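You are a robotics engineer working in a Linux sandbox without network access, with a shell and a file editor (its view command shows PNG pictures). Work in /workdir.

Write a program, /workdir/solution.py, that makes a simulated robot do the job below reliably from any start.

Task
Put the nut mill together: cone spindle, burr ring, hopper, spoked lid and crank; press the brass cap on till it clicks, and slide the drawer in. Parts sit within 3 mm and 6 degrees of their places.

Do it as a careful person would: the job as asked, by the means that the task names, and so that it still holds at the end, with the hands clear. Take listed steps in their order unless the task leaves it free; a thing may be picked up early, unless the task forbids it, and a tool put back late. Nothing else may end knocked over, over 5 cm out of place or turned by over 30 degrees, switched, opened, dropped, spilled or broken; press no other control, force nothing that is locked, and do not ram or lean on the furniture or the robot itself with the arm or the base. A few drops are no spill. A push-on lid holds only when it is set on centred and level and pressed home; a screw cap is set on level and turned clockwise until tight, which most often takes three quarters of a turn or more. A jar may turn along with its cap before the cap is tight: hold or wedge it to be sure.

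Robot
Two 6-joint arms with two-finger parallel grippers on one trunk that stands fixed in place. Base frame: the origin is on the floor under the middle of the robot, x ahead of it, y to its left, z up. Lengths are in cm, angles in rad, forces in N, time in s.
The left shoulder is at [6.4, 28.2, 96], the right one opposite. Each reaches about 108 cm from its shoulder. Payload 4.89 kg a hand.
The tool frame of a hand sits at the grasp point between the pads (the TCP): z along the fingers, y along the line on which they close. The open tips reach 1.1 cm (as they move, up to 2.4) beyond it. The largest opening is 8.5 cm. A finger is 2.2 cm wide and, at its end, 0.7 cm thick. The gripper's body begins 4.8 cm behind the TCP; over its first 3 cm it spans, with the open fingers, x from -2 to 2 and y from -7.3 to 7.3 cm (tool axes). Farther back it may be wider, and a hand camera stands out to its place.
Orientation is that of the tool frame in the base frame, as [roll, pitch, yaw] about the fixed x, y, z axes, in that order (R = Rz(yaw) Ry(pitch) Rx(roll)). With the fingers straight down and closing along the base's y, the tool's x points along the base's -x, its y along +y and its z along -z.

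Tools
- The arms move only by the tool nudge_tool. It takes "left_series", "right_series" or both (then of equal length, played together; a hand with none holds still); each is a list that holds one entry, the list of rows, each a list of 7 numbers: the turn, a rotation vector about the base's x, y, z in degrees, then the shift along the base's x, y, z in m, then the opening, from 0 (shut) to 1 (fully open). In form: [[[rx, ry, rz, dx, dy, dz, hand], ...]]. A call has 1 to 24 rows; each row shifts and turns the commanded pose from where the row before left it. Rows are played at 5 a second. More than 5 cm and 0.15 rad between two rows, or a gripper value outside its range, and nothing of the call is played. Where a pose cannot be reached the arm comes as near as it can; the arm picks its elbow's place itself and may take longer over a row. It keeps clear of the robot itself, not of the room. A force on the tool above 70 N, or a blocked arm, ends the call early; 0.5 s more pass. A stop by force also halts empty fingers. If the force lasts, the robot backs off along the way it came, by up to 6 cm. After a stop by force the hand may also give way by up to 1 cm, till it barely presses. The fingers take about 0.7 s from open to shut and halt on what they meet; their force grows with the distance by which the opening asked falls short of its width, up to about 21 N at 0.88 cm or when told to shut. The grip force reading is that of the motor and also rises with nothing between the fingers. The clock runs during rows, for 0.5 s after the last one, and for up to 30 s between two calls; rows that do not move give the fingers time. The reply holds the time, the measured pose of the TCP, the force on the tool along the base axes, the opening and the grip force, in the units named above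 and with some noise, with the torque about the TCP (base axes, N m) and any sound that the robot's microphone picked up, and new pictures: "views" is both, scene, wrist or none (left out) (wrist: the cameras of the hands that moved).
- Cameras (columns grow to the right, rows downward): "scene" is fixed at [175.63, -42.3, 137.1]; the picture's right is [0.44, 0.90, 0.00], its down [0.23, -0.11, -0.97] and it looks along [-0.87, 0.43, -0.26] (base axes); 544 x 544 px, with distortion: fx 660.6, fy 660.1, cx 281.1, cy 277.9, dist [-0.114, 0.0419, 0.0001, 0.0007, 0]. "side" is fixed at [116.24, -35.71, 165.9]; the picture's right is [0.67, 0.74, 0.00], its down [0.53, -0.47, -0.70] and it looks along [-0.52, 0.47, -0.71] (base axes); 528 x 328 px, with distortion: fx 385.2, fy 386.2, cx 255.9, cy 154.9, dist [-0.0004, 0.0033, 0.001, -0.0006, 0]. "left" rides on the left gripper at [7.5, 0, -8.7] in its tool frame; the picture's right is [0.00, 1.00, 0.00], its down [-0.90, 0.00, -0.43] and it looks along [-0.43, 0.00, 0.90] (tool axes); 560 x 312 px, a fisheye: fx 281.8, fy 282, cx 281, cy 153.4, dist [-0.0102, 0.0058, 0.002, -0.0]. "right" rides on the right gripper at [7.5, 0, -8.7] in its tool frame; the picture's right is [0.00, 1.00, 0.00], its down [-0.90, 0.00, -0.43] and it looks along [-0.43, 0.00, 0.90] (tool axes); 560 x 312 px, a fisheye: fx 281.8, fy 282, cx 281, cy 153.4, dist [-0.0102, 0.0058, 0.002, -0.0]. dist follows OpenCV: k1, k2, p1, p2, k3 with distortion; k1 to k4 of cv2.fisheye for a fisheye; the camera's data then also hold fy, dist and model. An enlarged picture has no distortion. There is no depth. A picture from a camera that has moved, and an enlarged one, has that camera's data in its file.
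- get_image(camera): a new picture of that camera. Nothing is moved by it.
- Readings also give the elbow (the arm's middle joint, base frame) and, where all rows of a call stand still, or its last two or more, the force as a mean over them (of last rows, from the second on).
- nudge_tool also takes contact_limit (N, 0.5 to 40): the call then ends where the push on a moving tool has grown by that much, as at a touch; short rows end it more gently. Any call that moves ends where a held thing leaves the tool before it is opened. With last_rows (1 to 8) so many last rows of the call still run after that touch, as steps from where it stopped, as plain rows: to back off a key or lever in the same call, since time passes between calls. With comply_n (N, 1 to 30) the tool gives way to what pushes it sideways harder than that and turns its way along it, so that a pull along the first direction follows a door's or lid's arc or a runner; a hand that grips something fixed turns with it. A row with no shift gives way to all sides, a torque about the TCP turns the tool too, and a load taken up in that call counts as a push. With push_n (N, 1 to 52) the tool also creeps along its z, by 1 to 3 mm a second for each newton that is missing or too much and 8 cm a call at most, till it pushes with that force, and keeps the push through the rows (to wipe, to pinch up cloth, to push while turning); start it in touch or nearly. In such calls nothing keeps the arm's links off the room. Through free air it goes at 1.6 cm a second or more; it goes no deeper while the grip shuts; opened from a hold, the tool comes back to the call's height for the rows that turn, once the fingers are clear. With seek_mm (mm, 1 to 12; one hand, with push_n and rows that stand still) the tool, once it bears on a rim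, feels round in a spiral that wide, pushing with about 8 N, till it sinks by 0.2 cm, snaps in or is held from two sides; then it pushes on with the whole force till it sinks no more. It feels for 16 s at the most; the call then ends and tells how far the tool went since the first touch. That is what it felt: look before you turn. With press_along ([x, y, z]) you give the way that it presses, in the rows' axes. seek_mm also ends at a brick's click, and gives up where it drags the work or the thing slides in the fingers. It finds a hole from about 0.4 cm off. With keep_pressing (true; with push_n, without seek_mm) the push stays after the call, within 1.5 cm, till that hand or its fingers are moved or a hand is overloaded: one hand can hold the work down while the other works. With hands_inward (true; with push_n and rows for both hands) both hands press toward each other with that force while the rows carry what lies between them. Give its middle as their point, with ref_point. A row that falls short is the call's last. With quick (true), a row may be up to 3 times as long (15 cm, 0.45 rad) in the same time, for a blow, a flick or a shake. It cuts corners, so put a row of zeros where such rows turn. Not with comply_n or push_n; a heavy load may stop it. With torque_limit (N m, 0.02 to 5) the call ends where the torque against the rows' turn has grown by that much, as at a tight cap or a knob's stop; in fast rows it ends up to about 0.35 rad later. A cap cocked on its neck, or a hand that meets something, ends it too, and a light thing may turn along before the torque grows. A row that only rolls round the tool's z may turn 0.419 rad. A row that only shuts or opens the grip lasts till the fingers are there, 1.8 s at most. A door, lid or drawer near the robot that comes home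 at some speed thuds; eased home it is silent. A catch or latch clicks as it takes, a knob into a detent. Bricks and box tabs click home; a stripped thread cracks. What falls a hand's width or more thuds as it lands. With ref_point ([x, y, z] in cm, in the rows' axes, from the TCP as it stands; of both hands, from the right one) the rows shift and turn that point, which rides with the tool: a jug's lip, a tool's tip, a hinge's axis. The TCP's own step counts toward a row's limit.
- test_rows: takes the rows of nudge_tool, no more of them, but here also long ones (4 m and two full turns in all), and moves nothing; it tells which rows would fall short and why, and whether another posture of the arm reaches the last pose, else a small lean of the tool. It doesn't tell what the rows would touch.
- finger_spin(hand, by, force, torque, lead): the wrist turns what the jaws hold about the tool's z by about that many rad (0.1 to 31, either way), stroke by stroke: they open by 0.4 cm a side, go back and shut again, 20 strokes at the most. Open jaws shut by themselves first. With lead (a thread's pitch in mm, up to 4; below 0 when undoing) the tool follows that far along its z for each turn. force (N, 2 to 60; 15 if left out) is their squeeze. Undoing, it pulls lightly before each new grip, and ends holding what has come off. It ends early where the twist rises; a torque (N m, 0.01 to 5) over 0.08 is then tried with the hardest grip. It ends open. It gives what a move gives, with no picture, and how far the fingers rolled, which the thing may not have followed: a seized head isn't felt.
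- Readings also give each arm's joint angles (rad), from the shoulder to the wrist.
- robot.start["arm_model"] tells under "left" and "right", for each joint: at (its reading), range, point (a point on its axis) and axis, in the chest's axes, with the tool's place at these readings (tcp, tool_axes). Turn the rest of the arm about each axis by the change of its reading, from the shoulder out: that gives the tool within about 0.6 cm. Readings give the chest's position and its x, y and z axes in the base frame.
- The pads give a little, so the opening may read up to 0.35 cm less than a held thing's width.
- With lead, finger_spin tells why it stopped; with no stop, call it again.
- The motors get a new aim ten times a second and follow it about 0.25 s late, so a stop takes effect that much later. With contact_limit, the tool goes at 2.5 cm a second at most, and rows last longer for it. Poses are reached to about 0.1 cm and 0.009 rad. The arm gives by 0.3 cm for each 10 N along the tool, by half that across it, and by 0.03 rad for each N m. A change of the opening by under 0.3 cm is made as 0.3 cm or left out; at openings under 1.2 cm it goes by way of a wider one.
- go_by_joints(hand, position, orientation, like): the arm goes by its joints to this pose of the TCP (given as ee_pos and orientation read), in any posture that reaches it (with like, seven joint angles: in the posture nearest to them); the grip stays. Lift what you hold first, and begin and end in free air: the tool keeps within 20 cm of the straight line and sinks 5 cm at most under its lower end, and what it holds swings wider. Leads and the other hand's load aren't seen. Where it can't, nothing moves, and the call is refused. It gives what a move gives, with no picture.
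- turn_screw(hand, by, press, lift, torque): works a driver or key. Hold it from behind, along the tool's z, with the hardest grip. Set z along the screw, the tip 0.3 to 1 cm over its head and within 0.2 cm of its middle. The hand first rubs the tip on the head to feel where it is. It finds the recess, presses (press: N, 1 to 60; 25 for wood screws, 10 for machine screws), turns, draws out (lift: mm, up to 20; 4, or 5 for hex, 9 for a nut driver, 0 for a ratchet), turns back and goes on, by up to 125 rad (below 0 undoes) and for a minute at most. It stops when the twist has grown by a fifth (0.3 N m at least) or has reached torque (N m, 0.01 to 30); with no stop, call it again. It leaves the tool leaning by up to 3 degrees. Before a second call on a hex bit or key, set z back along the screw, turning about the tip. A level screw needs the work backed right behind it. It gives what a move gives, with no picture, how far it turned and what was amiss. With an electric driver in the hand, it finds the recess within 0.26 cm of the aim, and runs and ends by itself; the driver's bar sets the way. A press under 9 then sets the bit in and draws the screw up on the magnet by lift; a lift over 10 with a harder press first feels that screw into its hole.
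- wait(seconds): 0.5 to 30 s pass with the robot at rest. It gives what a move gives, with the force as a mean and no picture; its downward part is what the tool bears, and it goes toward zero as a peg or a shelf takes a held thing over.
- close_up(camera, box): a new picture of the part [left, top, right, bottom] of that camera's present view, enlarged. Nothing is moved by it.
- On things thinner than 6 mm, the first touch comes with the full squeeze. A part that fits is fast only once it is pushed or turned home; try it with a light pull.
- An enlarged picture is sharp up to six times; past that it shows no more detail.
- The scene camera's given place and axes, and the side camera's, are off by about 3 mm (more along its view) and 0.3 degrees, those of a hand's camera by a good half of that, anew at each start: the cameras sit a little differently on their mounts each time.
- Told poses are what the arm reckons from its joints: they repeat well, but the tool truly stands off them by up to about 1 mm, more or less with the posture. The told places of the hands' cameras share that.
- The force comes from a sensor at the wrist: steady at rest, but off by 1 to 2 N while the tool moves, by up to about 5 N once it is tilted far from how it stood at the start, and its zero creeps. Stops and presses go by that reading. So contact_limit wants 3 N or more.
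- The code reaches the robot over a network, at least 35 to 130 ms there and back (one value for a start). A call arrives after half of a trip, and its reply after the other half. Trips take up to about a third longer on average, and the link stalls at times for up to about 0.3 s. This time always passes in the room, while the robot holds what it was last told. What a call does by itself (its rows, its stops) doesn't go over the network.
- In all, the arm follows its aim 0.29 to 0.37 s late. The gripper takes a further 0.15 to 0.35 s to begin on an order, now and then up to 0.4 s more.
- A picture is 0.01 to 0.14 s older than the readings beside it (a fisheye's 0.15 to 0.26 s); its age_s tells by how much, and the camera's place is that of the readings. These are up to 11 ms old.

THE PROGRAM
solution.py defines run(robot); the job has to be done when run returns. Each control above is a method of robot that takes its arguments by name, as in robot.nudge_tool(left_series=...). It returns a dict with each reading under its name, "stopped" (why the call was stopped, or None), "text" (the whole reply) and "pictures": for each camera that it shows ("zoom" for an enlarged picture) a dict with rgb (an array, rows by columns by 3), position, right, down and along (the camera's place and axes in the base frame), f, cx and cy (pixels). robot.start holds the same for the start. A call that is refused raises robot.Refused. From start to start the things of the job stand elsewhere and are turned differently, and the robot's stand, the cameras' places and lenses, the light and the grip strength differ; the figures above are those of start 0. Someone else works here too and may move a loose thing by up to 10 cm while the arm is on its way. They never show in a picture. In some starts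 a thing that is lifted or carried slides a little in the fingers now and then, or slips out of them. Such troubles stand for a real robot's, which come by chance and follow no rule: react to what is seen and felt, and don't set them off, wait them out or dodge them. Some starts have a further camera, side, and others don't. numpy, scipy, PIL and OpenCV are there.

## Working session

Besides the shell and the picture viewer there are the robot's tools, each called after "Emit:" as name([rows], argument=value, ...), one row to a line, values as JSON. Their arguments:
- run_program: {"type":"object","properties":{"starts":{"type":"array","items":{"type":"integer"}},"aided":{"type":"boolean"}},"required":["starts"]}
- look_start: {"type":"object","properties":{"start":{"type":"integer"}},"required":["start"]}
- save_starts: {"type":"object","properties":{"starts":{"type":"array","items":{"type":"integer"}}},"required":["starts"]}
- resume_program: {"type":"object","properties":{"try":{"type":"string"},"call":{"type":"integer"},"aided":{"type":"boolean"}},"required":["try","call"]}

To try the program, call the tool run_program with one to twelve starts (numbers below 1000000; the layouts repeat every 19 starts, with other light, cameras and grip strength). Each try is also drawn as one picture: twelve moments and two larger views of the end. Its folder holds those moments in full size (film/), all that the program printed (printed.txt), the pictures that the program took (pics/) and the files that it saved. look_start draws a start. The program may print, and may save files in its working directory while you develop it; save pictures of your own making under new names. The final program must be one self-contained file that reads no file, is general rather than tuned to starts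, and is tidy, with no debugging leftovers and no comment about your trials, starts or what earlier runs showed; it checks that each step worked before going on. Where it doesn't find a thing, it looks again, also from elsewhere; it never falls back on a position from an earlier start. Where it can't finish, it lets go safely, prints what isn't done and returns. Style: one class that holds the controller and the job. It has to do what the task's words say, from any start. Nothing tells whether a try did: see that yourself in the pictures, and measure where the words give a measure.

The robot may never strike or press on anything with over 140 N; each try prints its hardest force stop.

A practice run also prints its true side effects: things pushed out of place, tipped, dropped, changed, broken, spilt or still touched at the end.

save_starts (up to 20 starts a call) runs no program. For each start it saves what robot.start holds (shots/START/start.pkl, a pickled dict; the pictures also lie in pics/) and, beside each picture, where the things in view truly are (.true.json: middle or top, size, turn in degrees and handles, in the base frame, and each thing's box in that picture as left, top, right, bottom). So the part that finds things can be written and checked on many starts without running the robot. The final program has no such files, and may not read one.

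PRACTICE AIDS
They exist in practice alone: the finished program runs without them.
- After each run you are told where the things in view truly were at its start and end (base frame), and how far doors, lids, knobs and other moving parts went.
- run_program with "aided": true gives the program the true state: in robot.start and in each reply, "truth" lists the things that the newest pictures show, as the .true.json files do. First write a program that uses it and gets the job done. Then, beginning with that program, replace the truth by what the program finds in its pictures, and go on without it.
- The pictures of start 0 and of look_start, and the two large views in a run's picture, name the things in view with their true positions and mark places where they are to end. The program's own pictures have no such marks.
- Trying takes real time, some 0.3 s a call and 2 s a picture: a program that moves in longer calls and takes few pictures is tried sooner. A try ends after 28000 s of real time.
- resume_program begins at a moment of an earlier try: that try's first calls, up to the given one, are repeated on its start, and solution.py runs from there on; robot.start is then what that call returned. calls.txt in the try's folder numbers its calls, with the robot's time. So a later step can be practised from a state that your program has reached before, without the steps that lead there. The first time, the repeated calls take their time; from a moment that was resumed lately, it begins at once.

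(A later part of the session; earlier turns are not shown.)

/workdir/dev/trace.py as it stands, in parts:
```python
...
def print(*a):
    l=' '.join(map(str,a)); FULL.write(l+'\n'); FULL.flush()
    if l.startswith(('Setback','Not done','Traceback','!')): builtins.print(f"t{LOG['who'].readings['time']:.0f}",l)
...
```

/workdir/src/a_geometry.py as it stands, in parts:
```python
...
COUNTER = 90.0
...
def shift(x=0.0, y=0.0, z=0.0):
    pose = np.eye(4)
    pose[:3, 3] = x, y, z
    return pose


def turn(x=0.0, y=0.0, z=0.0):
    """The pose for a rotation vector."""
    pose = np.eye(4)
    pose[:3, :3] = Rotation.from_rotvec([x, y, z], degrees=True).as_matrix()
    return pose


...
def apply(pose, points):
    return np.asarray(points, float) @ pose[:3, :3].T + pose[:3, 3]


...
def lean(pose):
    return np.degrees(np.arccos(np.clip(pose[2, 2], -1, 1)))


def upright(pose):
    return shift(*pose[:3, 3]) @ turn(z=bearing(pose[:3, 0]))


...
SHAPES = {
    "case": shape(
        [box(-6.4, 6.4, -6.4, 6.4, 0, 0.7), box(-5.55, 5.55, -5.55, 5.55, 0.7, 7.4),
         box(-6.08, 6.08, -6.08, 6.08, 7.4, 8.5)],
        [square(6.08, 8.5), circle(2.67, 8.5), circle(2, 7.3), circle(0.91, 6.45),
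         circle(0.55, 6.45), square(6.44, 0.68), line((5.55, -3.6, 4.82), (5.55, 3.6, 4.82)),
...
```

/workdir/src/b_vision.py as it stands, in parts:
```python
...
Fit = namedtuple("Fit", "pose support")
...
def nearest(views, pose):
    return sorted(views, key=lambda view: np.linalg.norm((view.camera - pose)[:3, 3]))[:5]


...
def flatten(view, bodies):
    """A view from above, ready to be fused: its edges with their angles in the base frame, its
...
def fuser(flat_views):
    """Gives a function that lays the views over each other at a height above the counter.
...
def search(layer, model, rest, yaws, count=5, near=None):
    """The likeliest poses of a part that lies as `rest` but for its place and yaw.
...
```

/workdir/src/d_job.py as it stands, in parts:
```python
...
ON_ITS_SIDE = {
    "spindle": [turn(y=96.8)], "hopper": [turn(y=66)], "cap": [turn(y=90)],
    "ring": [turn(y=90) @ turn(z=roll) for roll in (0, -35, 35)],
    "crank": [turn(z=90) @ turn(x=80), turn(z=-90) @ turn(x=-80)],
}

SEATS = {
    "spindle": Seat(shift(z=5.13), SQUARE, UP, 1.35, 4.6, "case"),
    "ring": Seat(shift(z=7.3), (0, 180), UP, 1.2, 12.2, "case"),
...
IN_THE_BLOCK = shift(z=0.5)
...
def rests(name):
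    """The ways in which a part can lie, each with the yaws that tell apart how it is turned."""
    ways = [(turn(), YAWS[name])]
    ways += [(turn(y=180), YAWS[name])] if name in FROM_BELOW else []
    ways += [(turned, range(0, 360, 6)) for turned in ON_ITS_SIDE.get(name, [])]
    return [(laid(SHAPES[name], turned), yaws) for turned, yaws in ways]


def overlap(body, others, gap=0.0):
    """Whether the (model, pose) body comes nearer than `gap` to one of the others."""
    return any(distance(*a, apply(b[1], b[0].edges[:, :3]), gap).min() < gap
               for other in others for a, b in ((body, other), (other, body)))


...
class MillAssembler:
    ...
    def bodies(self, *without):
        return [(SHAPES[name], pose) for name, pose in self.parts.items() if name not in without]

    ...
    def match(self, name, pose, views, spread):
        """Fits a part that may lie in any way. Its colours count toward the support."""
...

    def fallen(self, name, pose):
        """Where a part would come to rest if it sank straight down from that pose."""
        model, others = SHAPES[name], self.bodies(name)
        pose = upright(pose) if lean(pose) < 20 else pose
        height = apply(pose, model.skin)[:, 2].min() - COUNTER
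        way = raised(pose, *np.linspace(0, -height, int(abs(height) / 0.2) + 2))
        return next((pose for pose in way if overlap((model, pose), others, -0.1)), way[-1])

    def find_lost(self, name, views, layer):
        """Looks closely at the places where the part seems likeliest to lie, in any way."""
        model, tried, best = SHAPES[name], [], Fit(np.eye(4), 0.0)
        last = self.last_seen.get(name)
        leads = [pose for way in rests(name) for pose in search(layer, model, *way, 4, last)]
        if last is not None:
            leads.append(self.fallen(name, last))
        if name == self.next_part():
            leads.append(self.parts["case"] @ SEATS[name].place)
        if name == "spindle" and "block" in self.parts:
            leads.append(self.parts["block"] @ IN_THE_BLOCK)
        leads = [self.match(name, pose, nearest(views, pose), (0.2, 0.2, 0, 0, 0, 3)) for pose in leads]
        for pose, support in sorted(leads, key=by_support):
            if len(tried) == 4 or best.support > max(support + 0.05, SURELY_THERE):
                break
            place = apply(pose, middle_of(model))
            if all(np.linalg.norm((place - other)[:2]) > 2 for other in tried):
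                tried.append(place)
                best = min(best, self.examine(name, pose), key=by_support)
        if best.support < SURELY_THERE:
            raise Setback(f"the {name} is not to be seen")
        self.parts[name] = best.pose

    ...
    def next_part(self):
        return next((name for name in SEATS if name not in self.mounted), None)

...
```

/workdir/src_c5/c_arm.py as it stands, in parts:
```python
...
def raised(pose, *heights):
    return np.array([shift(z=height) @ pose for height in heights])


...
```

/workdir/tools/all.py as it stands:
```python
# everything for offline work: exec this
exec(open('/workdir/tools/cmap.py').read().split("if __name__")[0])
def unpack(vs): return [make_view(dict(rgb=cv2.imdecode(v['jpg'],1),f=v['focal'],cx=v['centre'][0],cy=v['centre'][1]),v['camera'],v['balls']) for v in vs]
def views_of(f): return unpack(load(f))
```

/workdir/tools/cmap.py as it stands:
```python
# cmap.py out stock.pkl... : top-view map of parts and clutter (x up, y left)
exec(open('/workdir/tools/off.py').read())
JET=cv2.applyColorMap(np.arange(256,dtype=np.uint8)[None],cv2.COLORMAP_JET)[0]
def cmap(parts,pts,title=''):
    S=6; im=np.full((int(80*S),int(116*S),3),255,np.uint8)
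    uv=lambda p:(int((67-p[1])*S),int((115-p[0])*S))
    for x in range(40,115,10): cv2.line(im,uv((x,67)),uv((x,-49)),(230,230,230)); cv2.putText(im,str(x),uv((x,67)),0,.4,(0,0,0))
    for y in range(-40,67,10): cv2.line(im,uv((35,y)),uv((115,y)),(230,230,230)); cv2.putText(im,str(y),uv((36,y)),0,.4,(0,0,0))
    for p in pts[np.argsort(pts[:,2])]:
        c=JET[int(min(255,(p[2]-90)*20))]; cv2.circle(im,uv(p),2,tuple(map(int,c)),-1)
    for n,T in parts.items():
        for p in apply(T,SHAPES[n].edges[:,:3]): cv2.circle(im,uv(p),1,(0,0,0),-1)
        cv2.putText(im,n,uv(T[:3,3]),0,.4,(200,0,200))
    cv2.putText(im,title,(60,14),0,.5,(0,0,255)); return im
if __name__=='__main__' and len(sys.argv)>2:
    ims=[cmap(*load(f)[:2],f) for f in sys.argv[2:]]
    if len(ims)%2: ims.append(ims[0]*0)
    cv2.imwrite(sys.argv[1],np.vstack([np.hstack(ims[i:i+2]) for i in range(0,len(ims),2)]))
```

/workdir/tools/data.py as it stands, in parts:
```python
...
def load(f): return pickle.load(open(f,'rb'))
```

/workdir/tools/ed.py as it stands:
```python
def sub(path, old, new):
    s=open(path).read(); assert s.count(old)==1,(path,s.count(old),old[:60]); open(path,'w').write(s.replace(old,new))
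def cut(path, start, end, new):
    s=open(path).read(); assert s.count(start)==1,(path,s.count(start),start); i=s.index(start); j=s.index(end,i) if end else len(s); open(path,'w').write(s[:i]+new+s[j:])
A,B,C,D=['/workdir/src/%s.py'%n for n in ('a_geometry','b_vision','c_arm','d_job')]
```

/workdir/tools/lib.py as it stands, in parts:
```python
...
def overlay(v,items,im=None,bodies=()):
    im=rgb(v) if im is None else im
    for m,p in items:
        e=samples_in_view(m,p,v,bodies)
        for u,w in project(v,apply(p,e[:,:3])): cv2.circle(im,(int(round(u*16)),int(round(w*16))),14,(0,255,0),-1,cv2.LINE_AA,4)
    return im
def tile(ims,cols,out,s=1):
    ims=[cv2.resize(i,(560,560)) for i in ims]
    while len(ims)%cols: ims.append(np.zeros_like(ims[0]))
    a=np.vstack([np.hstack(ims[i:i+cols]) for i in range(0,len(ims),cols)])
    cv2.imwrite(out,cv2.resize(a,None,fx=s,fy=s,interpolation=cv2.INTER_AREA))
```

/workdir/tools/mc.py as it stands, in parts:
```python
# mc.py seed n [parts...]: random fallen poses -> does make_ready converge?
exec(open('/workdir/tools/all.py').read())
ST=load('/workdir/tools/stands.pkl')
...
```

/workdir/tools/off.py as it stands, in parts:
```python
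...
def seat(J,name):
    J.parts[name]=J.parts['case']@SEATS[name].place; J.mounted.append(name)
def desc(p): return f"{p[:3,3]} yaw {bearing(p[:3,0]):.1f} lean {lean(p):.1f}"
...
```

```bash
cd /workdir; for s in 36 16; do echo == $s; grep -v "far \|^   [a-z]* \[\|fit[0-9]* \(other\|case\)" runs/025_start$s/log.txt | awk '/PLAN ring/{exit} {print}' | cut -c1-175; done
```

```text
== 36
STOCK cpu 43.7 t 88.4 {'left': array([ 0.17,  0.14, -0.1 ]), 'right': array([-0.06, -0.03, -0.04])}
PLAN case t122 left head 170->190 tilt -0->-0 cost 0.9 goal [75.34 17.66 90.05] yaw 100.1 lean 0.0
PLAN spindle t166 left head 64->69 tilt 25->25 cost 0.8 goal [75.37 17.88 95.11] yaw 8.6 lean 0.0
   fit012 spindle sup 0.93 [83.49 31.56 90.49] yaw 3.1 lean 0.0 d [ 0.1   0.05 -0.01] r [ 0.    0.   -0.39]
   fit013 spindle sup 0.97 [83.52 31.57 90.47] yaw 3.1 lean 0.0 d [ 0.02  0.02 -0.03] r [ 0.    0.   -0.01]
   fit014 spindle sup 0.98 [83.51 31.57 93.51] yaw 2.7 lean 0.5 d [-0.03 -0.01  0.03] r [ 0.03  0.51 -0.36]
!SLIP spindle at [80.56 32.42 98.97] yaw 2.8 lean 19.7 case [75.37 17.88] heard 
Setback: the spindle slipped out of the fingers.
EXAM 1 spindle guess [73.66 28.9  91.9 ] yaw 160.7 lean 96.8 -> 0.75 [73.76 28.94 91.96] yaw 165.1 lean 97.1
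STOCK cpu 101.1 t 314.6 {'left': array([ 0.17,  0.14, -0.1 ]), 'right': array([-0.06, -0.03, -0.04])}
PLAN spindle t347 left head 270->270 tilt 35->35 cost 22.7 goal [67.19 31.33 91.96] yaw 165.1 lean 97.1
   fit016 spindle sup 0.58 [73.51 28.79 91.9 ] yaw 167.0 lean 97.1 d [-0.26 -0.15 -0.06] r [0.   0.   1.86]
   fit017 spindle sup 0.71 [73.31 28.86 91.57] yaw 167.1 lean 97.1 d [-0.45 -0.07 -0.39] r [0.   0.   1.96]
   fit018 spindle sup 0.76 [73.31 29.01 91.66] yaw 165.8 lean 97.1 d [0.   0.15 0.1 ] r [-0.   -0.   -1.33]
EXAM 2 spindle guess [68.09 30.92 91.9 ] yaw 165.8 lean 97.1 -> 0.31 [68.62 28.4  91.88] yaw 173.0 lean 97.7
Setback: the spindle did not stay where it was put.
EXAM 3 spindle guess [73.25 28.98 91.9 ] yaw 169.4 lean 96.8 -> 0.76 [73.27 28.93 91.95] yaw -172.3 lean 96.8
STOCK cpu 102.8 t 553.6 {'left': array([ 0.17,  0.14, -0.1 ]), 'right': array([-0.06, -0.03, -0.04])}
PLAN spindle t586 left head 120->120 tilt -12->-12 cost 40.2 goal [79.85 26.54 91.95] yaw -172.3 lean 96.8
   fit020 spindle sup 0.76 [73.24 29.14 91.94] yaw -172.2 lean 96.8 d [-0.03  0.21 -0.01] r [-0.   -0.    0.02]
   fit021 spindle sup 0.00 [73.24 29.14 91.94] yaw -172.2 lean 96.8 d [0. 0. 0.] r [0. 0. 0.]
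   fit022 spindle sup 0.00 [73.24 29.14 91.94] yaw -172.2 lean 96.8 d [0. 0. 0.] r [0. 0. 0.]
Setback: the spindle is not where it was.
EXAM 4 spindle guess [73.24 28.97 91.9 ] yaw 169.4 lean 96.8 -> 0.76 [73.28 28.96 91.95] yaw -178.0 lean 96.7
STOCK cpu 108.0 t 745.2 {'left': array([ 0.17,  0.14, -0.1 ]), 'right': array([-0.06, -0.03, -0.04])}
PLAN spindle t778 left head -60->-60 tilt 12->12 cost 41.4 goal [79.86 26.57 91.95] yaw -178.0 lean 96.7
   fit024 spindle sup 0.76 [73.23 28.95 91.94] yaw -178.1 lean 96.7 d [-0.05 -0.01 -0.01] r [ 0.    0.   -0.08]
   fit025 spindle sup 0.73 [73.22 28.93 91.9 ] yaw -177.9 lean 96.7 d [-0.01 -0.02 -0.03] r [0.   0.   0.16]
EXAM 5 spindle guess [78.86 27.   91.91] yaw -177.9 lean 96.7 -> 0.51 [77.95 27.8  91.64] yaw -169.2 lean 95.3
Setback: the spindle did not stay where it was put.
EXAM 6 spindle guess [77.93 27.38 91.9 ] yaw 164.0 lean 96.8 -> 0.66 [77.95 27.25 92.01] yaw 171.0 lean 96.9
STOCK cpu 84.5 t 982.3 {'left': array([ 0.17,  0.14, -0.1 ]), 'right': array([-0.06, -0.03, -0.04])}
PLAN spindle t1014 left head -14->182 tilt 8->8 cost 9.4 goal [66.07 11.97 91.93] yaw 6.6 lean 96.9
   fit027 spindle sup 0.79 [77.98 27.24 92.05] yaw 171.8 lean 96.9 d [ 0.03 -0.01  0.04] r [-0.  -0.   0.8]
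   fit028 spindle sup 0.73 [78.06 27.24 92.  ] yaw 171.8 lean 96.9 d [ 0.08 -0.   -0.05] r [ 0.    0.   -0.07]
   fit029 spindle sup 0.73 [77.95 27.16 94.89] yaw 173.8 lean 95.5 d [-0.11 -0.09 -0.09] r [-0.36 -1.32  0.34]
   fit030 spindle sup 0.45 [77.85 27.24 93.86] yaw 175.9 lean 93.7 d [-0.21 -0.01 -0.42] r [-0.67 -3.17  0.66]
   fit031 spindle sup 0.74 [77.95 27.15 94.87] yaw 175.1 lean 95.1 d [-0.07  0.21  1.17] r [ 1.43  6.75 -1.98]
   fit032 spindle sup 0.68 [78.04 27.29 95.39] yaw 169.7 lean 100.6 d [-0.24 -0.22 -0.47] r [-1.19 -4.82  1.36]
   fit033 spindle sup 0.53 [77.95 27.55 93.56] yaw 174.7 lean 93.9 d [-0.11  0.3   0.08] r [-0.87 -2.83 -2.53]
   fit034 spindle sup 0.82 [66.13 11.98 94.9 ] yaw 6.7 lean 96.8 d [0.01 0.04 0.01] r [0.01 0.2  0.1 ]
   fit035 spindle sup 0.52 [66.23 11.81 94.19] yaw 4.6 lean 97.5 d [ 0.1  -0.13 -0.  ] r [-0.1  -0.52 -0.5 ]
   fit036 spindle sup 0.83 [66.13 11.98 94.88] yaw 7.3 lean 96.6 d [ 0.03 -0.27  1.29] r [ 0.33 -8.19 -2.3 ]
   fit037 spindle sup 0.83 [66.02 11.83 95.33] yaw 4.3 lean 100.4 d [ 0.05  0.19 -0.44] r [-0.11  5.27  1.42]
   fit038 spindle sup 0.57 [65.86 12.35 93.21] yaw 15.0 lean 94.2 d [-0.26  0.4  -0.18] r [-0.03  2.87  3.62]
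   t1072 [4.0] stop=in row 19 (left hand): touch p [59.03 11.35 93.19] off [0.01 0.03 2.16] F [0.5, 2.2, 1.5] T [-0.31, 0.1, 0.04] op 1.2
EXAM 7 spindle guess [66.08 12.   92.08] yaw 7.6 lean 96.8 -> 0.74 [66.14 11.96 91.84] yaw 6.0 lean 96.1
PLAN spindle t1088 right head 181->84 tilt -39->55 cost 1.7 goal [75.47 17.79 95.12] yaw 98.6 lean 0.0
   fit039 spindle sup 0.83 [66.02 11.96 91.88] yaw 6.4 lean 96.1 d [-0.12 -0.    0.04] r [-0.  -0.   0.4]
   fit040 spindle sup 0.93 [65.92 11.94 91.83] yaw 6.5 lean 96.1 d [-0.1  -0.02 -0.05] r [ 0.   -0.    0.12]
   fit041 spindle sup 0.94 [66.03 11.92 94.83] yaw 7.7 lean 96.5 d [ 0.13 -0.03 -0.  ] r [ 0.16 -0.53 -0.06]
   fit042 spindle sup 0.97 [74.7  10.85 99.73] yaw 98.3 lean 0.5 d [-0.05  0.02  0.03] r [ 0.17  0.11 -0.15]
   t1163 [4.0] stop=in row 21 (right hand): touch p [ 75.34  15.96 102.39] off [-0.03 -0.03  0.3 ] F [-1.5, 2.6, 0.1] T [-0.05, -0.11, -0.17] op 1.2
   fit045 spindle sup 0.91 [75.53 17.9  95.21] yaw 98.6 lean 0.2 d [ 0.06 -0.04  0.04] r [ 0.11 -0.14 -0.28]
SEAT spindle [-0.04 -0.03  0.09] 0.2
== 16
STOCK cpu 42.6 t 86.3 {'left': array([0.25, 0.03, 0.21]), 'right': array([ 0.11, -0.19,  0.02])}
PLAN spindle t120 left head -51->-26 tilt 25->25 cost 0.9 goal [87.65 17.72 95.2 ] yaw 94.3 lean 0.0
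   fit008 spindle sup 0.95 [93.75 33.33 90.51] yaw 69.8 lean 0.0 d [-0.05  0.03  0.01] r [-0.    0.    0.46]
   fit009 spindle sup 0.99 [93.74 33.33 90.54] yaw 69.7 lean 0.0 d [-0.01  0.01  0.03] r [-0.    0.   -0.04]
   fit010 spindle sup 0.98 [93.75 33.28 93.56] yaw 69.4 lean 0.3 d [ 0.07 -0.01 -0.01] r [ 0.12 -0.44 -0.34]
!SLIP spindle at [84.63 31.24 99.04] yaw 80.5 lean 19.8 case [87.65 17.72] heard 
Setback: the spindle slipped out of the fingers.
EXAM 1 spindle guess [86.89 30.75 91.9 ] yaw 155.4 lean 96.8 -> 0.73 [86.89 30.75 91.9 ] yaw 169.4 lean 96.5
STOCK cpu 95.1 t 270.0 {'left': array([0.25, 0.03, 0.21]), 'right': array([ 0.11, -0.19,  0.02])}
PLAN spindle t302 left head -60->-60 tilt 35->35 cost 21.5 goal [79.89 30.75 91.9 ] yaw 169.4 lean 96.5
   fit012 spindle sup 0.65 [86.94 30.93 91.92] yaw 168.7 lean 96.5 d [0.05 0.18 0.01] r [-0.   -0.   -0.74]
   fit013 spindle sup 0.65 [86.98 30.97 92.05] yaw 168.5 lean 96.5 d [0.09 0.22 0.15] r [-0.   -0.   -0.94]
   fit014 spindle sup 0.76 [86.91 30.82 91.89] yaw 169.0 lean 96.5 d [-0.03 -0.11 -0.03] r [0.   0.   0.27]
EXAM 2 spindle guess [80.91 30.85 91.91] yaw 169.0 lean 96.5 -> 0.38 [83.   32.1  92.24] yaw 130.6 lean 98.6
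Setback: the spindle did not stay where it was put.
EXAM 3 spindle guess [86.21 30.98 91.9 ] yaw 142.6 lean 96.8 -> 0.73 [86.27 31.05 91.78] yaw 168.6 lean 96.0
STOCK cpu 105.8 t 495.6 {'left': array([0.25, 0.03, 0.21]), 'right': array([ 0.11, -0.19,  0.02])}
PLAN spindle t527 left head -34->62 tilt 22->22 cost 17.7 goal [82.17 24.68 91.88] yaw -95.7 lean 96.0
   fit016 spindle sup 0.80 [86.21 31.05 91.85] yaw 168.7 lean 96.0 d [-0.05  0.01  0.08] r [-0.   -0.    0.03]
   fit017 spindle sup 0.69 [86.31 31.1  91.88] yaw 168.3 lean 96.0 d [0.09 0.05 0.02] r [-0.   -0.   -0.38]
   fit018 spindle sup 0.73 [86.31 31.18 92.09] yaw 168.3 lean 96.0 d [0.09 0.12 0.23] r [-0.   -0.   -0.37]
   fit019 spindle sup 0.61 [86.21 30.99 95.32] yaw 166.6 lean 97.7 d [-0.11 -0.11  0.46] r [0.69 1.54 0.86]
   fit020 spindle sup 0.70 [85.96 31.3  94.63] yaw 160.9 lean 99.9 d [-0.36  0.19  0.46] r [ 1.78  3.5  -2.16]
   fit021 spindle sup 0.72 [86.18 31.08 94.83] yaw 176.3 lean 94.4 d [-0.    0.28  1.19] r [ 3.83  5.75 -2.43]
   fit022 spindle sup 0.65 [86.56 31.5  95.81] yaw 151.4 lean 106.1 d [-0.03  0.19  0.12] r [ 0.74  1.29 -2.17]
   fit023 spindle sup 0.60 [86.2  31.8  94.05] yaw 161.1 lean 96.9 d [-0.12  0.7   0.69] r [ 0.51  0.66 -4.51]
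   fit024 spindle sup 0.61 [86.27 30.99 95.55] yaw 163.0 lean 99.0 d [-0.04 -0.11  0.68] r [1.5  2.51 0.6 ]
!SLIP spindle at [ 84.54  37.25 103.05] yaw 161.0 lean 99.8 case [87.72 17.58] heard 
Setback: the spindle slipped out of the fingers.
EXAM 4 spindle guess [87.11 28.47 91.9 ] yaw 171.2 lean 96.8 -> 0.71 [87.18 28.81 91.92] yaw 157.8 lean 96.7
STOCK cpu 100.4 t 677.0 {'left': array([0.25, 0.03, 0.21]), 'right': array([ 0.11, -0.19,  0.02])}
PLAN spindle t710 left head -60->-60 tilt 35->35 cost 15.9 goal [80.18 28.81 91.92] yaw 157.8 lean 96.7
   fit026 spindle sup 0.61 [87.14 28.79 91.92] yaw 158.4 lean 96.7 d [-0.05 -0.02  0.  ] r [ 0.   -0.    0.52]
   fit027 spindle sup 0.61 [87.14 28.79 91.94] yaw 158.4 lean 96.7 d [-0.04 -0.02  0.02] r [-0.   -0.    0.53]
   fit028 spindle sup 0.75 [87.16 28.8  91.92] yaw 157.9 lean 96.7 d [ 0.02  0.01 -0.  ] r [ 0.    0.   -0.44]
EXAM 5 spindle guess [81.2  28.79 91.93] yaw 157.9 lean 96.7 -> 0.36 [83.16 31.74 91.69] yaw 150.9 lean 94.6
Setback: the spindle did not stay where it was put.
EXAM 6 spindle guess [86.09 28.74 91.9 ] yaw 160.1 lean 96.8 -> 0.78 [86.1  28.83 91.88] yaw 152.8 lean 96.3
STOCK cpu 87.0 t 900.2 {'left': array([0.25, 0.03, 0.21]), 'right': array([ 0.11, -0.19,  0.02])}
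PLAN spindle t932 left head -16->94 tilt 7->7 cost 13.4 goal [77.77  2.66 91.88] yaw -97.6 lean 96.3
   fit030 spindle sup 0.77 [86.07 28.84 91.9 ] yaw 152.9 lean 96.3 d [-0.04  0.01  0.01] r [-0.   -0.    0.11]
   fit031 spindle sup 0.79 [86.12 28.85 91.93] yaw 153.1 lean 96.3 d [0.05 0.02 0.03] r [-0.   -0.    0.14]
   fit032 spindle sup 0.72 [86.1  28.76 94.91] yaw 151.7 lean 95.0 d [-0.05 -0.09 -0.04] r [-0.38 -1.31  1.32]
   fit033 spindle sup 0.60 [85.9  28.13 93.51] yaw 117.7 lean 90.6 d [-0.25 -0.72 -0.74] r [-1.96 -5.4   3.17]
   fit034 spindle sup 0.64 [86.02 28.55 94.46] yaw 147.9 lean 93.5 d [-0.05  0.13  0.48] r [ 1.27  4.87 -2.35]
   fit035 spindle sup 0.71 [86.13 28.79 94.97] yaw 154.3 lean 96.0 d [-0.24 -0.43 -0.55] r [-2.3  -7.93  5.08]
   fit036 spindle sup 0.53 [85.98 28.4  93.26] yaw 152.8 lean 91.4 d [-0.17 -0.44 -0.19] r [-2.21 -4.49  0.82]
   fit037 spindle sup 0.67 [77.97  2.67 94.41] yaw -102.3 lean 92.9 d [ 0.34 -0.02 -0.45] r [3.62 0.19 2.78]
   fit038 spindle sup 0.66 [77.83  2.66 94.28] yaw -101.9 lean 92.5 d [ 0.2  -0.04  0.12] r [ 4.1  -0.04  1.64]
   fit039 spindle sup 0.67 [77.99  2.67 94.35] yaw -105.5 lean 92.3 d [-0.07 -0.06  0.47] r [-3.58 -0.29 -1.28]
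   fit040 spindle sup 0.58 [77.58  2.96 94.94] yaw -94.0 lean 99.9 d [ 0.38  0.17 -0.48] r [4.54 0.21 2.8 ]
   fit041 spindle sup 0.26 [77.54  2.6  93.31] yaw -98.9 lean 95.5 d [-0.09 -0.09 -0.05] r [ 1.08  0.13 -0.3 ]
   fit042 spindle sup 0.68 [77.99  2.67 94.38] yaw -104.8 lean 92.6 d [ 0.35 -0.02 -0.48] r [3.92 0.25 2.94]
   t986 [4.0] stop=in row 19 (left hand): touch p [76.65  8.3  93.24] off [-0.01  0.04  2.15] F [1.4, -0.7, -1.0] T [0.06, 0.04, 0.1] op 1.18
EXAM 7 spindle guess [77.75  2.69 92.04] yaw -96.8 lean 96.4 -> 0.69 [77.31  2.63 91.97] yaw -112.3 lean 96.7
PLAN spindle t1002 right head 89->121 tilt 8->8 cost 9.7 goal [87.2  -9.76 91.89] yaw -79.7 lean 96.7
   fit043 spindle sup 0.71 [77.2   2.61 91.99] yaw -112.3 lean 96.7 d [-0.11 -0.02  0.02] r [-0.    0.   -0.01]
   fit044 spindle sup 0.73 [77.19  2.68 92.01] yaw -112.3 lean 96.7 d [-0.01  0.07  0.02] r [-0.   -0.   -0.02]
!SLIP spindle at [77.18  2.67 95.07] yaw -112.3 lean 96.7 case [87.73 17.6 ] heard 
Setback: the spindle slipped out of the fingers.
EXAM 8 spindle guess [77.01  3.05 91.89] yaw -115.7 lean 96.7 -> 0.61 [77.17  3.26 92.24] yaw -98.0 lean 100.0
EXAM 9 spindle guess [ 77.13 -12.4   90.  ] yaw 0.1 lean 0.0 -> 0.35 [77.18 -5.67 92.01] yaw 84.8 lean 98.9
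EXAM 10 spindle guess [ 98.91 -11.98  90.  ] yaw 29.9 lean 0.0 -> 0.36 [100.33 -18.41  91.25] yaw -75.4 lean 92.3
EXAM 11 spindle guess [78.23  5.14 91.9 ] yaw -89.8 lean 96.8 -> 0.34 [78.14 18.54 90.31] yaw -88.7 lean 83.1
STOCK cpu 225.6 t 1296.8 {'left': array([0.25, 0.03, 0.21]), 'right': array([ 0.11, -0.19,  0.02])}
Setback: the spindle is not to be seen.
EXAM 12 spindle guess [76.98  3.04 91.89] yaw -115.8 lean 96.7 -> 0.73 [77.18  3.13 92.01] yaw -112.3 lean 97.2
STOCK cpu 93.9 t 1436.2 {'left': array([0.25, 0.03, 0.21]), 'right': array([ 0.11, -0.19,  0.02])}
PLAN spindle t1468 left head 86->270 tilt -7->-7 cost 24.3 goal [75.41 19.71 91.99] yaw 71.3 lean 97.2
   fit046 spindle sup 0.68 [77.21  3.31 91.98] yaw -112.1 lean 97.2 d [ 0.03  0.18 -0.03] r [-0.    0.    0.18]
   fit047 spindle sup 0.67 [77.21  3.31 91.97] yaw -112.1 lean 97.2 d [ 0.03  0.18 -0.04] r [-0.    0.    0.19]
   fit048 spindle sup 0.74 [77.21  3.29 91.97] yaw -112.2 lean 97.2 d [-0.01 -0.02 -0.01] r [-0.    0.   -0.02]
   fit049 spindle sup 0.82 [77.25  3.43 95.  ] yaw -114.9 lean 96.1 d [0.05 0.12 0.03] r [ 1.09 -0.1  -0.09]
   fit050 spindle sup 0.63 [77.2   3.35 94.05] yaw -132.8 lean 92.9 d [-0.    0.04 -0.23] r [ 4.26 -0.32 -0.3 ]
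   fit051 spindle sup 0.82 [77.25  3.43 94.99] yaw -115.3 lean 95.9 d [0.09 0.09 1.14] r [-7.73  0.48  0.26]
   fit052 spindle sup 0.76 [77.27  3.48 95.46] yaw -107.8 lean 99.4 d [ 0.03  0.06 -0.23] r [ 6.79 -0.5  -0.32]
   fit053 spindle sup 0.60 [77.26  3.19 93.56] yaw -108.1 lean 98.7 d [ 0.06 -0.12  0.09] r [-1.52 -0.06  0.02]
   fit054 spindle sup 0.79 [75.51 19.74 94.24] yaw 37.0 lean 91.9 d [ 0.01  0.03 -0.81] r [-5.15  0.03 -0.14]
   fit055 spindle sup 0.76 [75.51 19.75 94.24] yaw 41.8 lean 92.3 d [ 0.01  0.04 -0.1 ] r [-4.79  0.03 -0.14]
   fit056 spindle sup 0.80 [75.5  19.71 94.19] yaw 14.5 lean 90.7 d [-0.03  0.01  0.25] r [ 2.58 -0.    0.12]
   fit057 spindle sup 0.59 [75.39 19.57 95.73] yaw 81.4 lean 106.5 d [-0.07 -0.   -0.01] r [ 0.49 -0.1   0.54]
   fit058 spindle sup 0.59 [75.56 19.82 94.66] yaw 78.2 lean 103.2 d [0.06 0.11 1.11] r [ 6.18 -0.23  0.21]
   t1531 [4.0] stop=in row 20 (left hand): touch p [75.44 13.49 93.48] off [ 0.05 -0.04  1.97] F [1.2, 0.6, -1.0] T [-0.08, 0.11, 0.08] op 1.18
EXAM 13 spindle guess [75.47 19.68 91.97] yaw 71.9 lean 97.3 -> 0.73 [75.59 19.74 91.9 ] yaw 92.4 lean 96.2
PLAN spindle t1547 left head 268->238 tilt 8->8 cost 12.3 goal [76.92 47.54 91.88] yaw 62.8 lean 96.2
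   fit059 spindle sup 0.71 [75.57 19.76 91.85] yaw 92.4 lean 96.2 d [-0.02  0.02 -0.05] r [ 0.   -0.   -0.03]
   fit060 spindle sup 0.75 [75.55 19.77 91.86] yaw 92.3 lean 96.2 d [-0.01  0.02  0.01] r [-0.    0.   -0.11]
!SLIP spindle at [75.54 19.77 94.91] yaw 91.3 lean 96.2 case [87.63 17.58] heard 
Setback: the spindle slipped out of the fingers.
EXAM 14 spindle guess [78.82 18.92 91.9 ] yaw 77.3 lean 96.8 -> 0.72 [78.92 18.91 91.83] yaw 89.0 lean 96.3
STOCK cpu 90.6 t 1701.5 {'left': array([0.25, 0.03, 0.21]), 'right': array([ 0.11, -0.19,  0.02])}
PLAN spindle t1733 right head 256->5 tilt -41->55 cost 2.3 goal [87.74 17.61 95.19] yaw 4.5 lean 0.0
   fit062 spindle sup 0.81 [78.86 18.85 91.91] yaw 88.8 lean 96.3 d [-0.06 -0.06  0.07] r [ 0.   -0.   -0.18]
   fit063 spindle sup 0.92 [78.86 18.73 91.83] yaw 88.8 lean 96.3 d [ 0.   -0.12 -0.07] r [ 0.   -0.   -0.02]
   fit064 spindle sup 0.94 [79.01 18.78 94.83] yaw 87.7 lean 96.2 d [0.14 0.03 0.02] r [-0.02 -0.15 -0.01]
   fit065 spindle sup 0.95 [79.68 16.95 99.78] yaw 4.3 lean 0.6 d [-0.03  0.02  0.02] r [ 0.53 -0.1  -0.16]
   t1791 [4.0] stop=in row 20 (right hand): touch p [ 86.11  17.55 102.49] off [ 0.04 -0.01  0.32] F [-0.8, 0.9, 0.1] T [-0.06, -0.27, -0.01] op 1.22
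   fit068 spindle sup 0.90 [87.73 17.7  95.27] yaw 4.3 lean 0.1 d [-0.05 -0.06 -0.04] r [-0.1   0.22 -0.  ]
SEAT spindle [0.04 0.04 0.04] 0.1
```

```bash
cd /workdir; grep "EXAM" runs/025_start32/log.txt | head -5| cut -c1-175; cat > /tmp/ex.py <<'E'
# ex.py out exam.pkl...
exec(open('/workdir/tools/all.py').read())
ims=[]
for f in sys.argv[2:]:
    d=load(f); vs=unpack(d['views'])
    for v in vs:
        im=overlay(v,[(SHAPES[d['name']],d['out'])],bodies=[(SHAPES[k],p) for k,p in d['parts'].items()]); cv2.putText(im,'%s %.2f'%(f[-22:],d['support']),(5,25),0,.7,(0,0,255),2); ims.append(im)
    ims+=[ims[-1]*0]*(3-len(vs))
tile(ims,3 if len(ims)<7 else 6,sys.argv[1],0.8 if len(ims)<7 else 0.5)
E
cp /tmp/ex.py tools/ex.py; timeout 200 python3 tools/ex.py /tmp/m.png runs/025_start32/exam1.pkl runs/025_start32/exam2.pkl
```

```text
EXAM 1 spindle guess [103.99  41.48  91.9 ] yaw -88.8 lean 96.8 -> 0.37 [104.85  42.38  90.94] yaw 94.6 lean 86.1
EXAM 2 spindle guess [72.72 10.5  91.9 ] yaw 71.1 lean 96.8 -> 0.39 [72.63 10.61 91.82] yaw 56.4 lean 95.4
EXAM 3 spindle guess [68.55 24.11 91.9 ] yaw 89.5 lean 96.8 -> 0.28 [67.56 23.61 91.88] yaw 98.1 lean 96.7
EXAM 4 spindle guess [63.87  4.91 95.13] yaw 176.6 lean 0.0 -> 0.30 [64.21  5.09 90.14] yaw 66.4 lean 1.8
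EXAM 5 spindle guess [104.15  42.49  91.9 ] yaw -88.3 lean 96.8 -> 0.30 [104.19  50.31  89.91] yaw 36.2 lean 0.2
```

View /tmp/m.png

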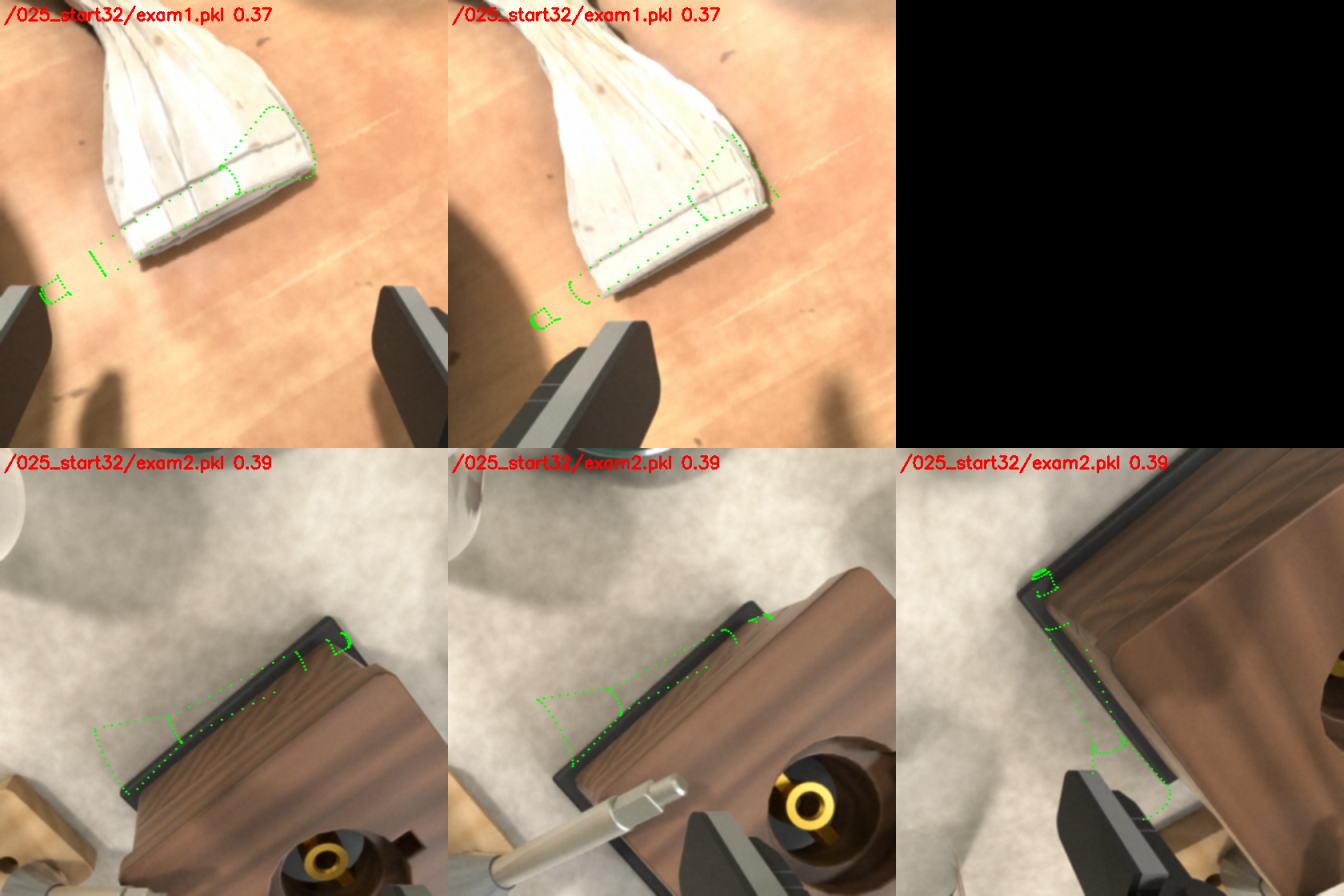

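```bash
cd /workdir; cat > /tmp/e9.py <<'E'
exec(open('/workdir/tools/ed.py').read())
sub(D,'''    ways += [(turned, range(0, 360, 6)) for turned in ON_ITS_SIDE.get(name, [])]
''','''    tipped = ON_ITS_SIDE.get(name, []) + LEANING.get(name, [])
    ways += [(turned, range(0, 360, 6)) for turned in tipped]
''')
sub(D,'''
SEATS = {''','''LEANING = {"spindle": [turn(y=angle) for angle in (15, 25, 35, 45, 80)]}

SEATS = {''')
E
python3 /tmp/e9.py; cat > /tmp/t3.py <<'E'
exec(open('/workdir/tools/all.py').read())
for st,k,slip in ((32,2,(70.54,19.56)),):
    r=f'/workdir/runs/025_start{st}/'
    J=job(st,r+f'stock{k}.pkl'); J.parts.pop('spindle',None); views=views_of(r+f'survey{k}.pkl')
    layer=fuser([flatten(v,[(SHAPES['case'],J.parts['case'])]) for v in views]); name='spindle'; model=SHAPES[name]
    last=shift(*slip,95); t=time.time()
    leads=[pose for way in rests(name) for pose in search(layer,model,*way,2,last)]+[J.fallen(name,last)]
    print(st,k,slip,round(time.time()-t))
    for p in leads:
        m=J.match(name,p,nearest(views,p),(0.2,0.2,0,0,0,3)); m2=J.match(name,m.pose,nearest(views,p),(0.2,0.2,0.1,6,4,3)); print('   %.2f %.2f'%(m.support,m2.support),desc(m2.pose))
    vs=nearest(views,shift(70,14,90)); tile([overlay(v,[]) for v in vs[:3]],3,'/tmp/m.png',0.9)
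E
timeout 550 python3 -u /tmp/t3.py
```

```text
32 2 (70.54, 19.56) 19
   0.20 0.20 [111.76  -5.05  90.01] yaw 45.0 lean 0.5
   0.00 0.00 [ 64.74 -26.22  89.7 ] yaw 44.9 lean 0.9
   0.31 0.00 [68.89 23.41 91.16] yaw 64.7 lean 91.2
   0.42 0.43 [104.15  41.53  91.77] yaw -92.8 lean 96.5
   0.29 0.30 [106.21 -27.64  90.1 ] yaw -173.7 lean 14.3
   0.44 0.00 [ 62.01 -25.48  89.79] yaw -18.9 lean 13.3
   0.00 0.00 [73.51 10.43 89.93] yaw -158.6 lean 22.6
   0.00 0.00 [57.43 30.86 90.17] yaw -84.6 lean 23.8
   0.00 0.00 [57.41 31.29 90.02] yaw -71.6 lean 34.5
   0.00 0.00 [70.85 17.98 90.19] yaw -101.5 lean 34.5
   0.25 0.00 [47.78 -7.92 90.21] yaw 36.6 lean 43.4
   0.00 0.00 [ 70.1  -26.19  90.29] yaw 179.5 lean 45.5
   0.55 0.58 [104.24  42.93  91.27] yaw 94.1 lean 77.2
   0.36 0.36 [67.17 12.65 91.81] yaw -165.0 lean 82.3
   0.17 0.20 [70.75 18.9  90.32] yaw 0.1 lean 3.6
```

View /tmp/m.png

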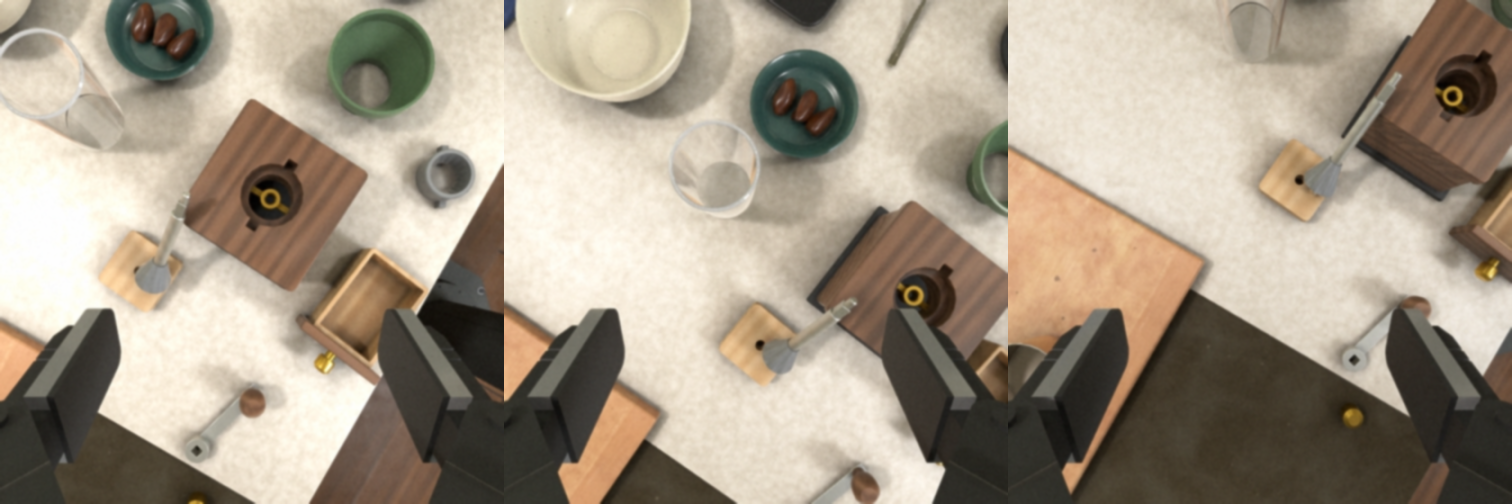

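```bash
cd /workdir; cat > /tmp/e10.py <<'E'
exec(open('/workdir/tools/ed.py').read())
cut(D,'''    def fallen(self, name, pose):''','''        for pose, support in sorted(leads''','''    def fallen(self, name, pose):
        """Where a part would come to rest if it sank straight down from that pose."""
        model, others = SHAPES[name], self.bodies(name)
        height = apply(pose, model.skin)[:, 2].min() - COUNTER
        way = raised(pose, *np.linspace(0, -height, int(abs(height) / 0.2) + 2))
        return next((pose for pose in way if overlap((model, pose), others, -0.1)), way[-1])

    def leads(self, name, layer):
        """Poses in which a lost part may be: on the counter, on something low, or in a seat."""
        model, last = SHAPES[name], self.last_seen.get(name)
        leads = [pose for way in rests(name) for pose in search(layer, model, *way, 3, last)]
        leads += [self.fallen(name, shift(z=2.5) @ pose) for pose in leads
                  if overlap((model, pose), self.bodies(), -0.3)]
        if last is not None:
            leads.append(self.fallen(name, upright(last) if lean(last) < 25 else last))
        if name == self.next_part():
            leads.append(self.parts["case"] @ SEATS[name].place)
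        if name == "spindle" and "block" in self.parts:
            leads.append(self.parts["block"] @ IN_THE_BLOCK)
        return leads

    def find_lost(self, name, views, layer):
        """Looks closely at the places where the part seems likeliest to lie."""
        model, tried, best = SHAPES[name], [], Fit(np.eye(4), 0.0)
        leads = [self.match(name, pose, nearest(views, pose), (0.2, 0.2, 0.1, 3, 3, 3))
                 for pose in self.leads(name, layer)]
''')
E
python3 /tmp/e10.py; cat > /tmp/t3.py <<'E'
exec(open('/workdir/tools/all.py').read())
for r,k,slip,name in (('025_start32',2,(70.54,19.56),'spindle'),('025_start16',2,(84.6,31.2),'spindle'),('024_start33',2,(74,6.5),'spindle'),('025_start36',6,(66.5,43.3),'cap')):
    st=int(r[9:]); r=f'/workdir/runs/{r}/'
    J=job(st,r+f'stock{k}.pkl'); J.mounted=load(r+f'stock{k}.pkl')[3]; J.parts.pop(name,None); views=views_of(r+f'survey{k}.pkl')
    layer=fuser([flatten(v,[(SHAPES[n],J.parts[n]) for n in ['case']+J.mounted]) for v in views]); model=SHAPES[name]
    J.last_seen[name]=shift(*slip,95); t=time.time()
    leads=J.leads(name,layer)
    print(st,k,slip,len(leads),round(time.time()-t))
    ms=sorted([J.match(name,p,nearest(views,p),(0.2,0.2,0.1,3,3,3)) for p in leads],key=by_support)
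    for m in ms[:5]: print('   %.2f'%m.support,desc(m.pose))
    print(round(time.time()-t))
E
timeout 550 python3 -u /tmp/t3.py
```

```text
32 2 (70.54, 19.56) 36 21
   0.58 [104.38  42.94  91.2 ] yaw 95.9 lean 76.8
   0.51 [70.34 17.4  91.42] yaw -101.7 lean 32.2
   0.46 [103.7   41.66  92.21] yaw -90.3 lean 100.0
   0.41 [ 69.99 -26.09  90.48] yaw -180.0 lean 43.5
   0.41 [48.6  -8.33 91.09] yaw 71.8 lean 24.9
80
16 2 (84.6, 31.2) 29 17
   0.69 [86.92 30.76 92.03] yaw 155.4 lean 98.0
   0.48 [76.19 55.68 91.23] yaw -95.3 lean 44.4
   0.46 [75.95 56.26 91.68] yaw -102.2 lean 48.3
   0.45 [76.14 54.93 90.96] yaw -96.2 lean 34.8
   0.42 [93.39 26.39 91.93] yaw 18.3 lean 97.7
52
33 2 (74, 6.5) 32 19
   0.66 [68.15  1.43 91.46] yaw 69.9 lean 92.9
   0.63 [74.    6.31 90.09] yaw -0.2 lean 0.4
   0.63 [74.    6.29 89.99] yaw 44.9 lean 0.8
   0.54 [68.63  1.81 94.85] yaw 71.1 lean 100.9
   0.42 [67.41  3.31 91.64] yaw 147.4 lean 94.1
66
36 6 (66.5, 43.3) 14 3
   0.65 [58.11 55.41 90.02] yaw -0.6 lean 8.0
   0.63 [58.35 55.42 91.65] yaw -179.9 lean 174.7
   0.63 [57.48 55.14 91.21] yaw 17.1 lean 81.3
   0.52 [61.76 32.41 93.28] yaw 1.7 lean 89.2
   0.39 [98.86 -5.2  91.7 ] yaw 179.5 lean 176.2
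13
```

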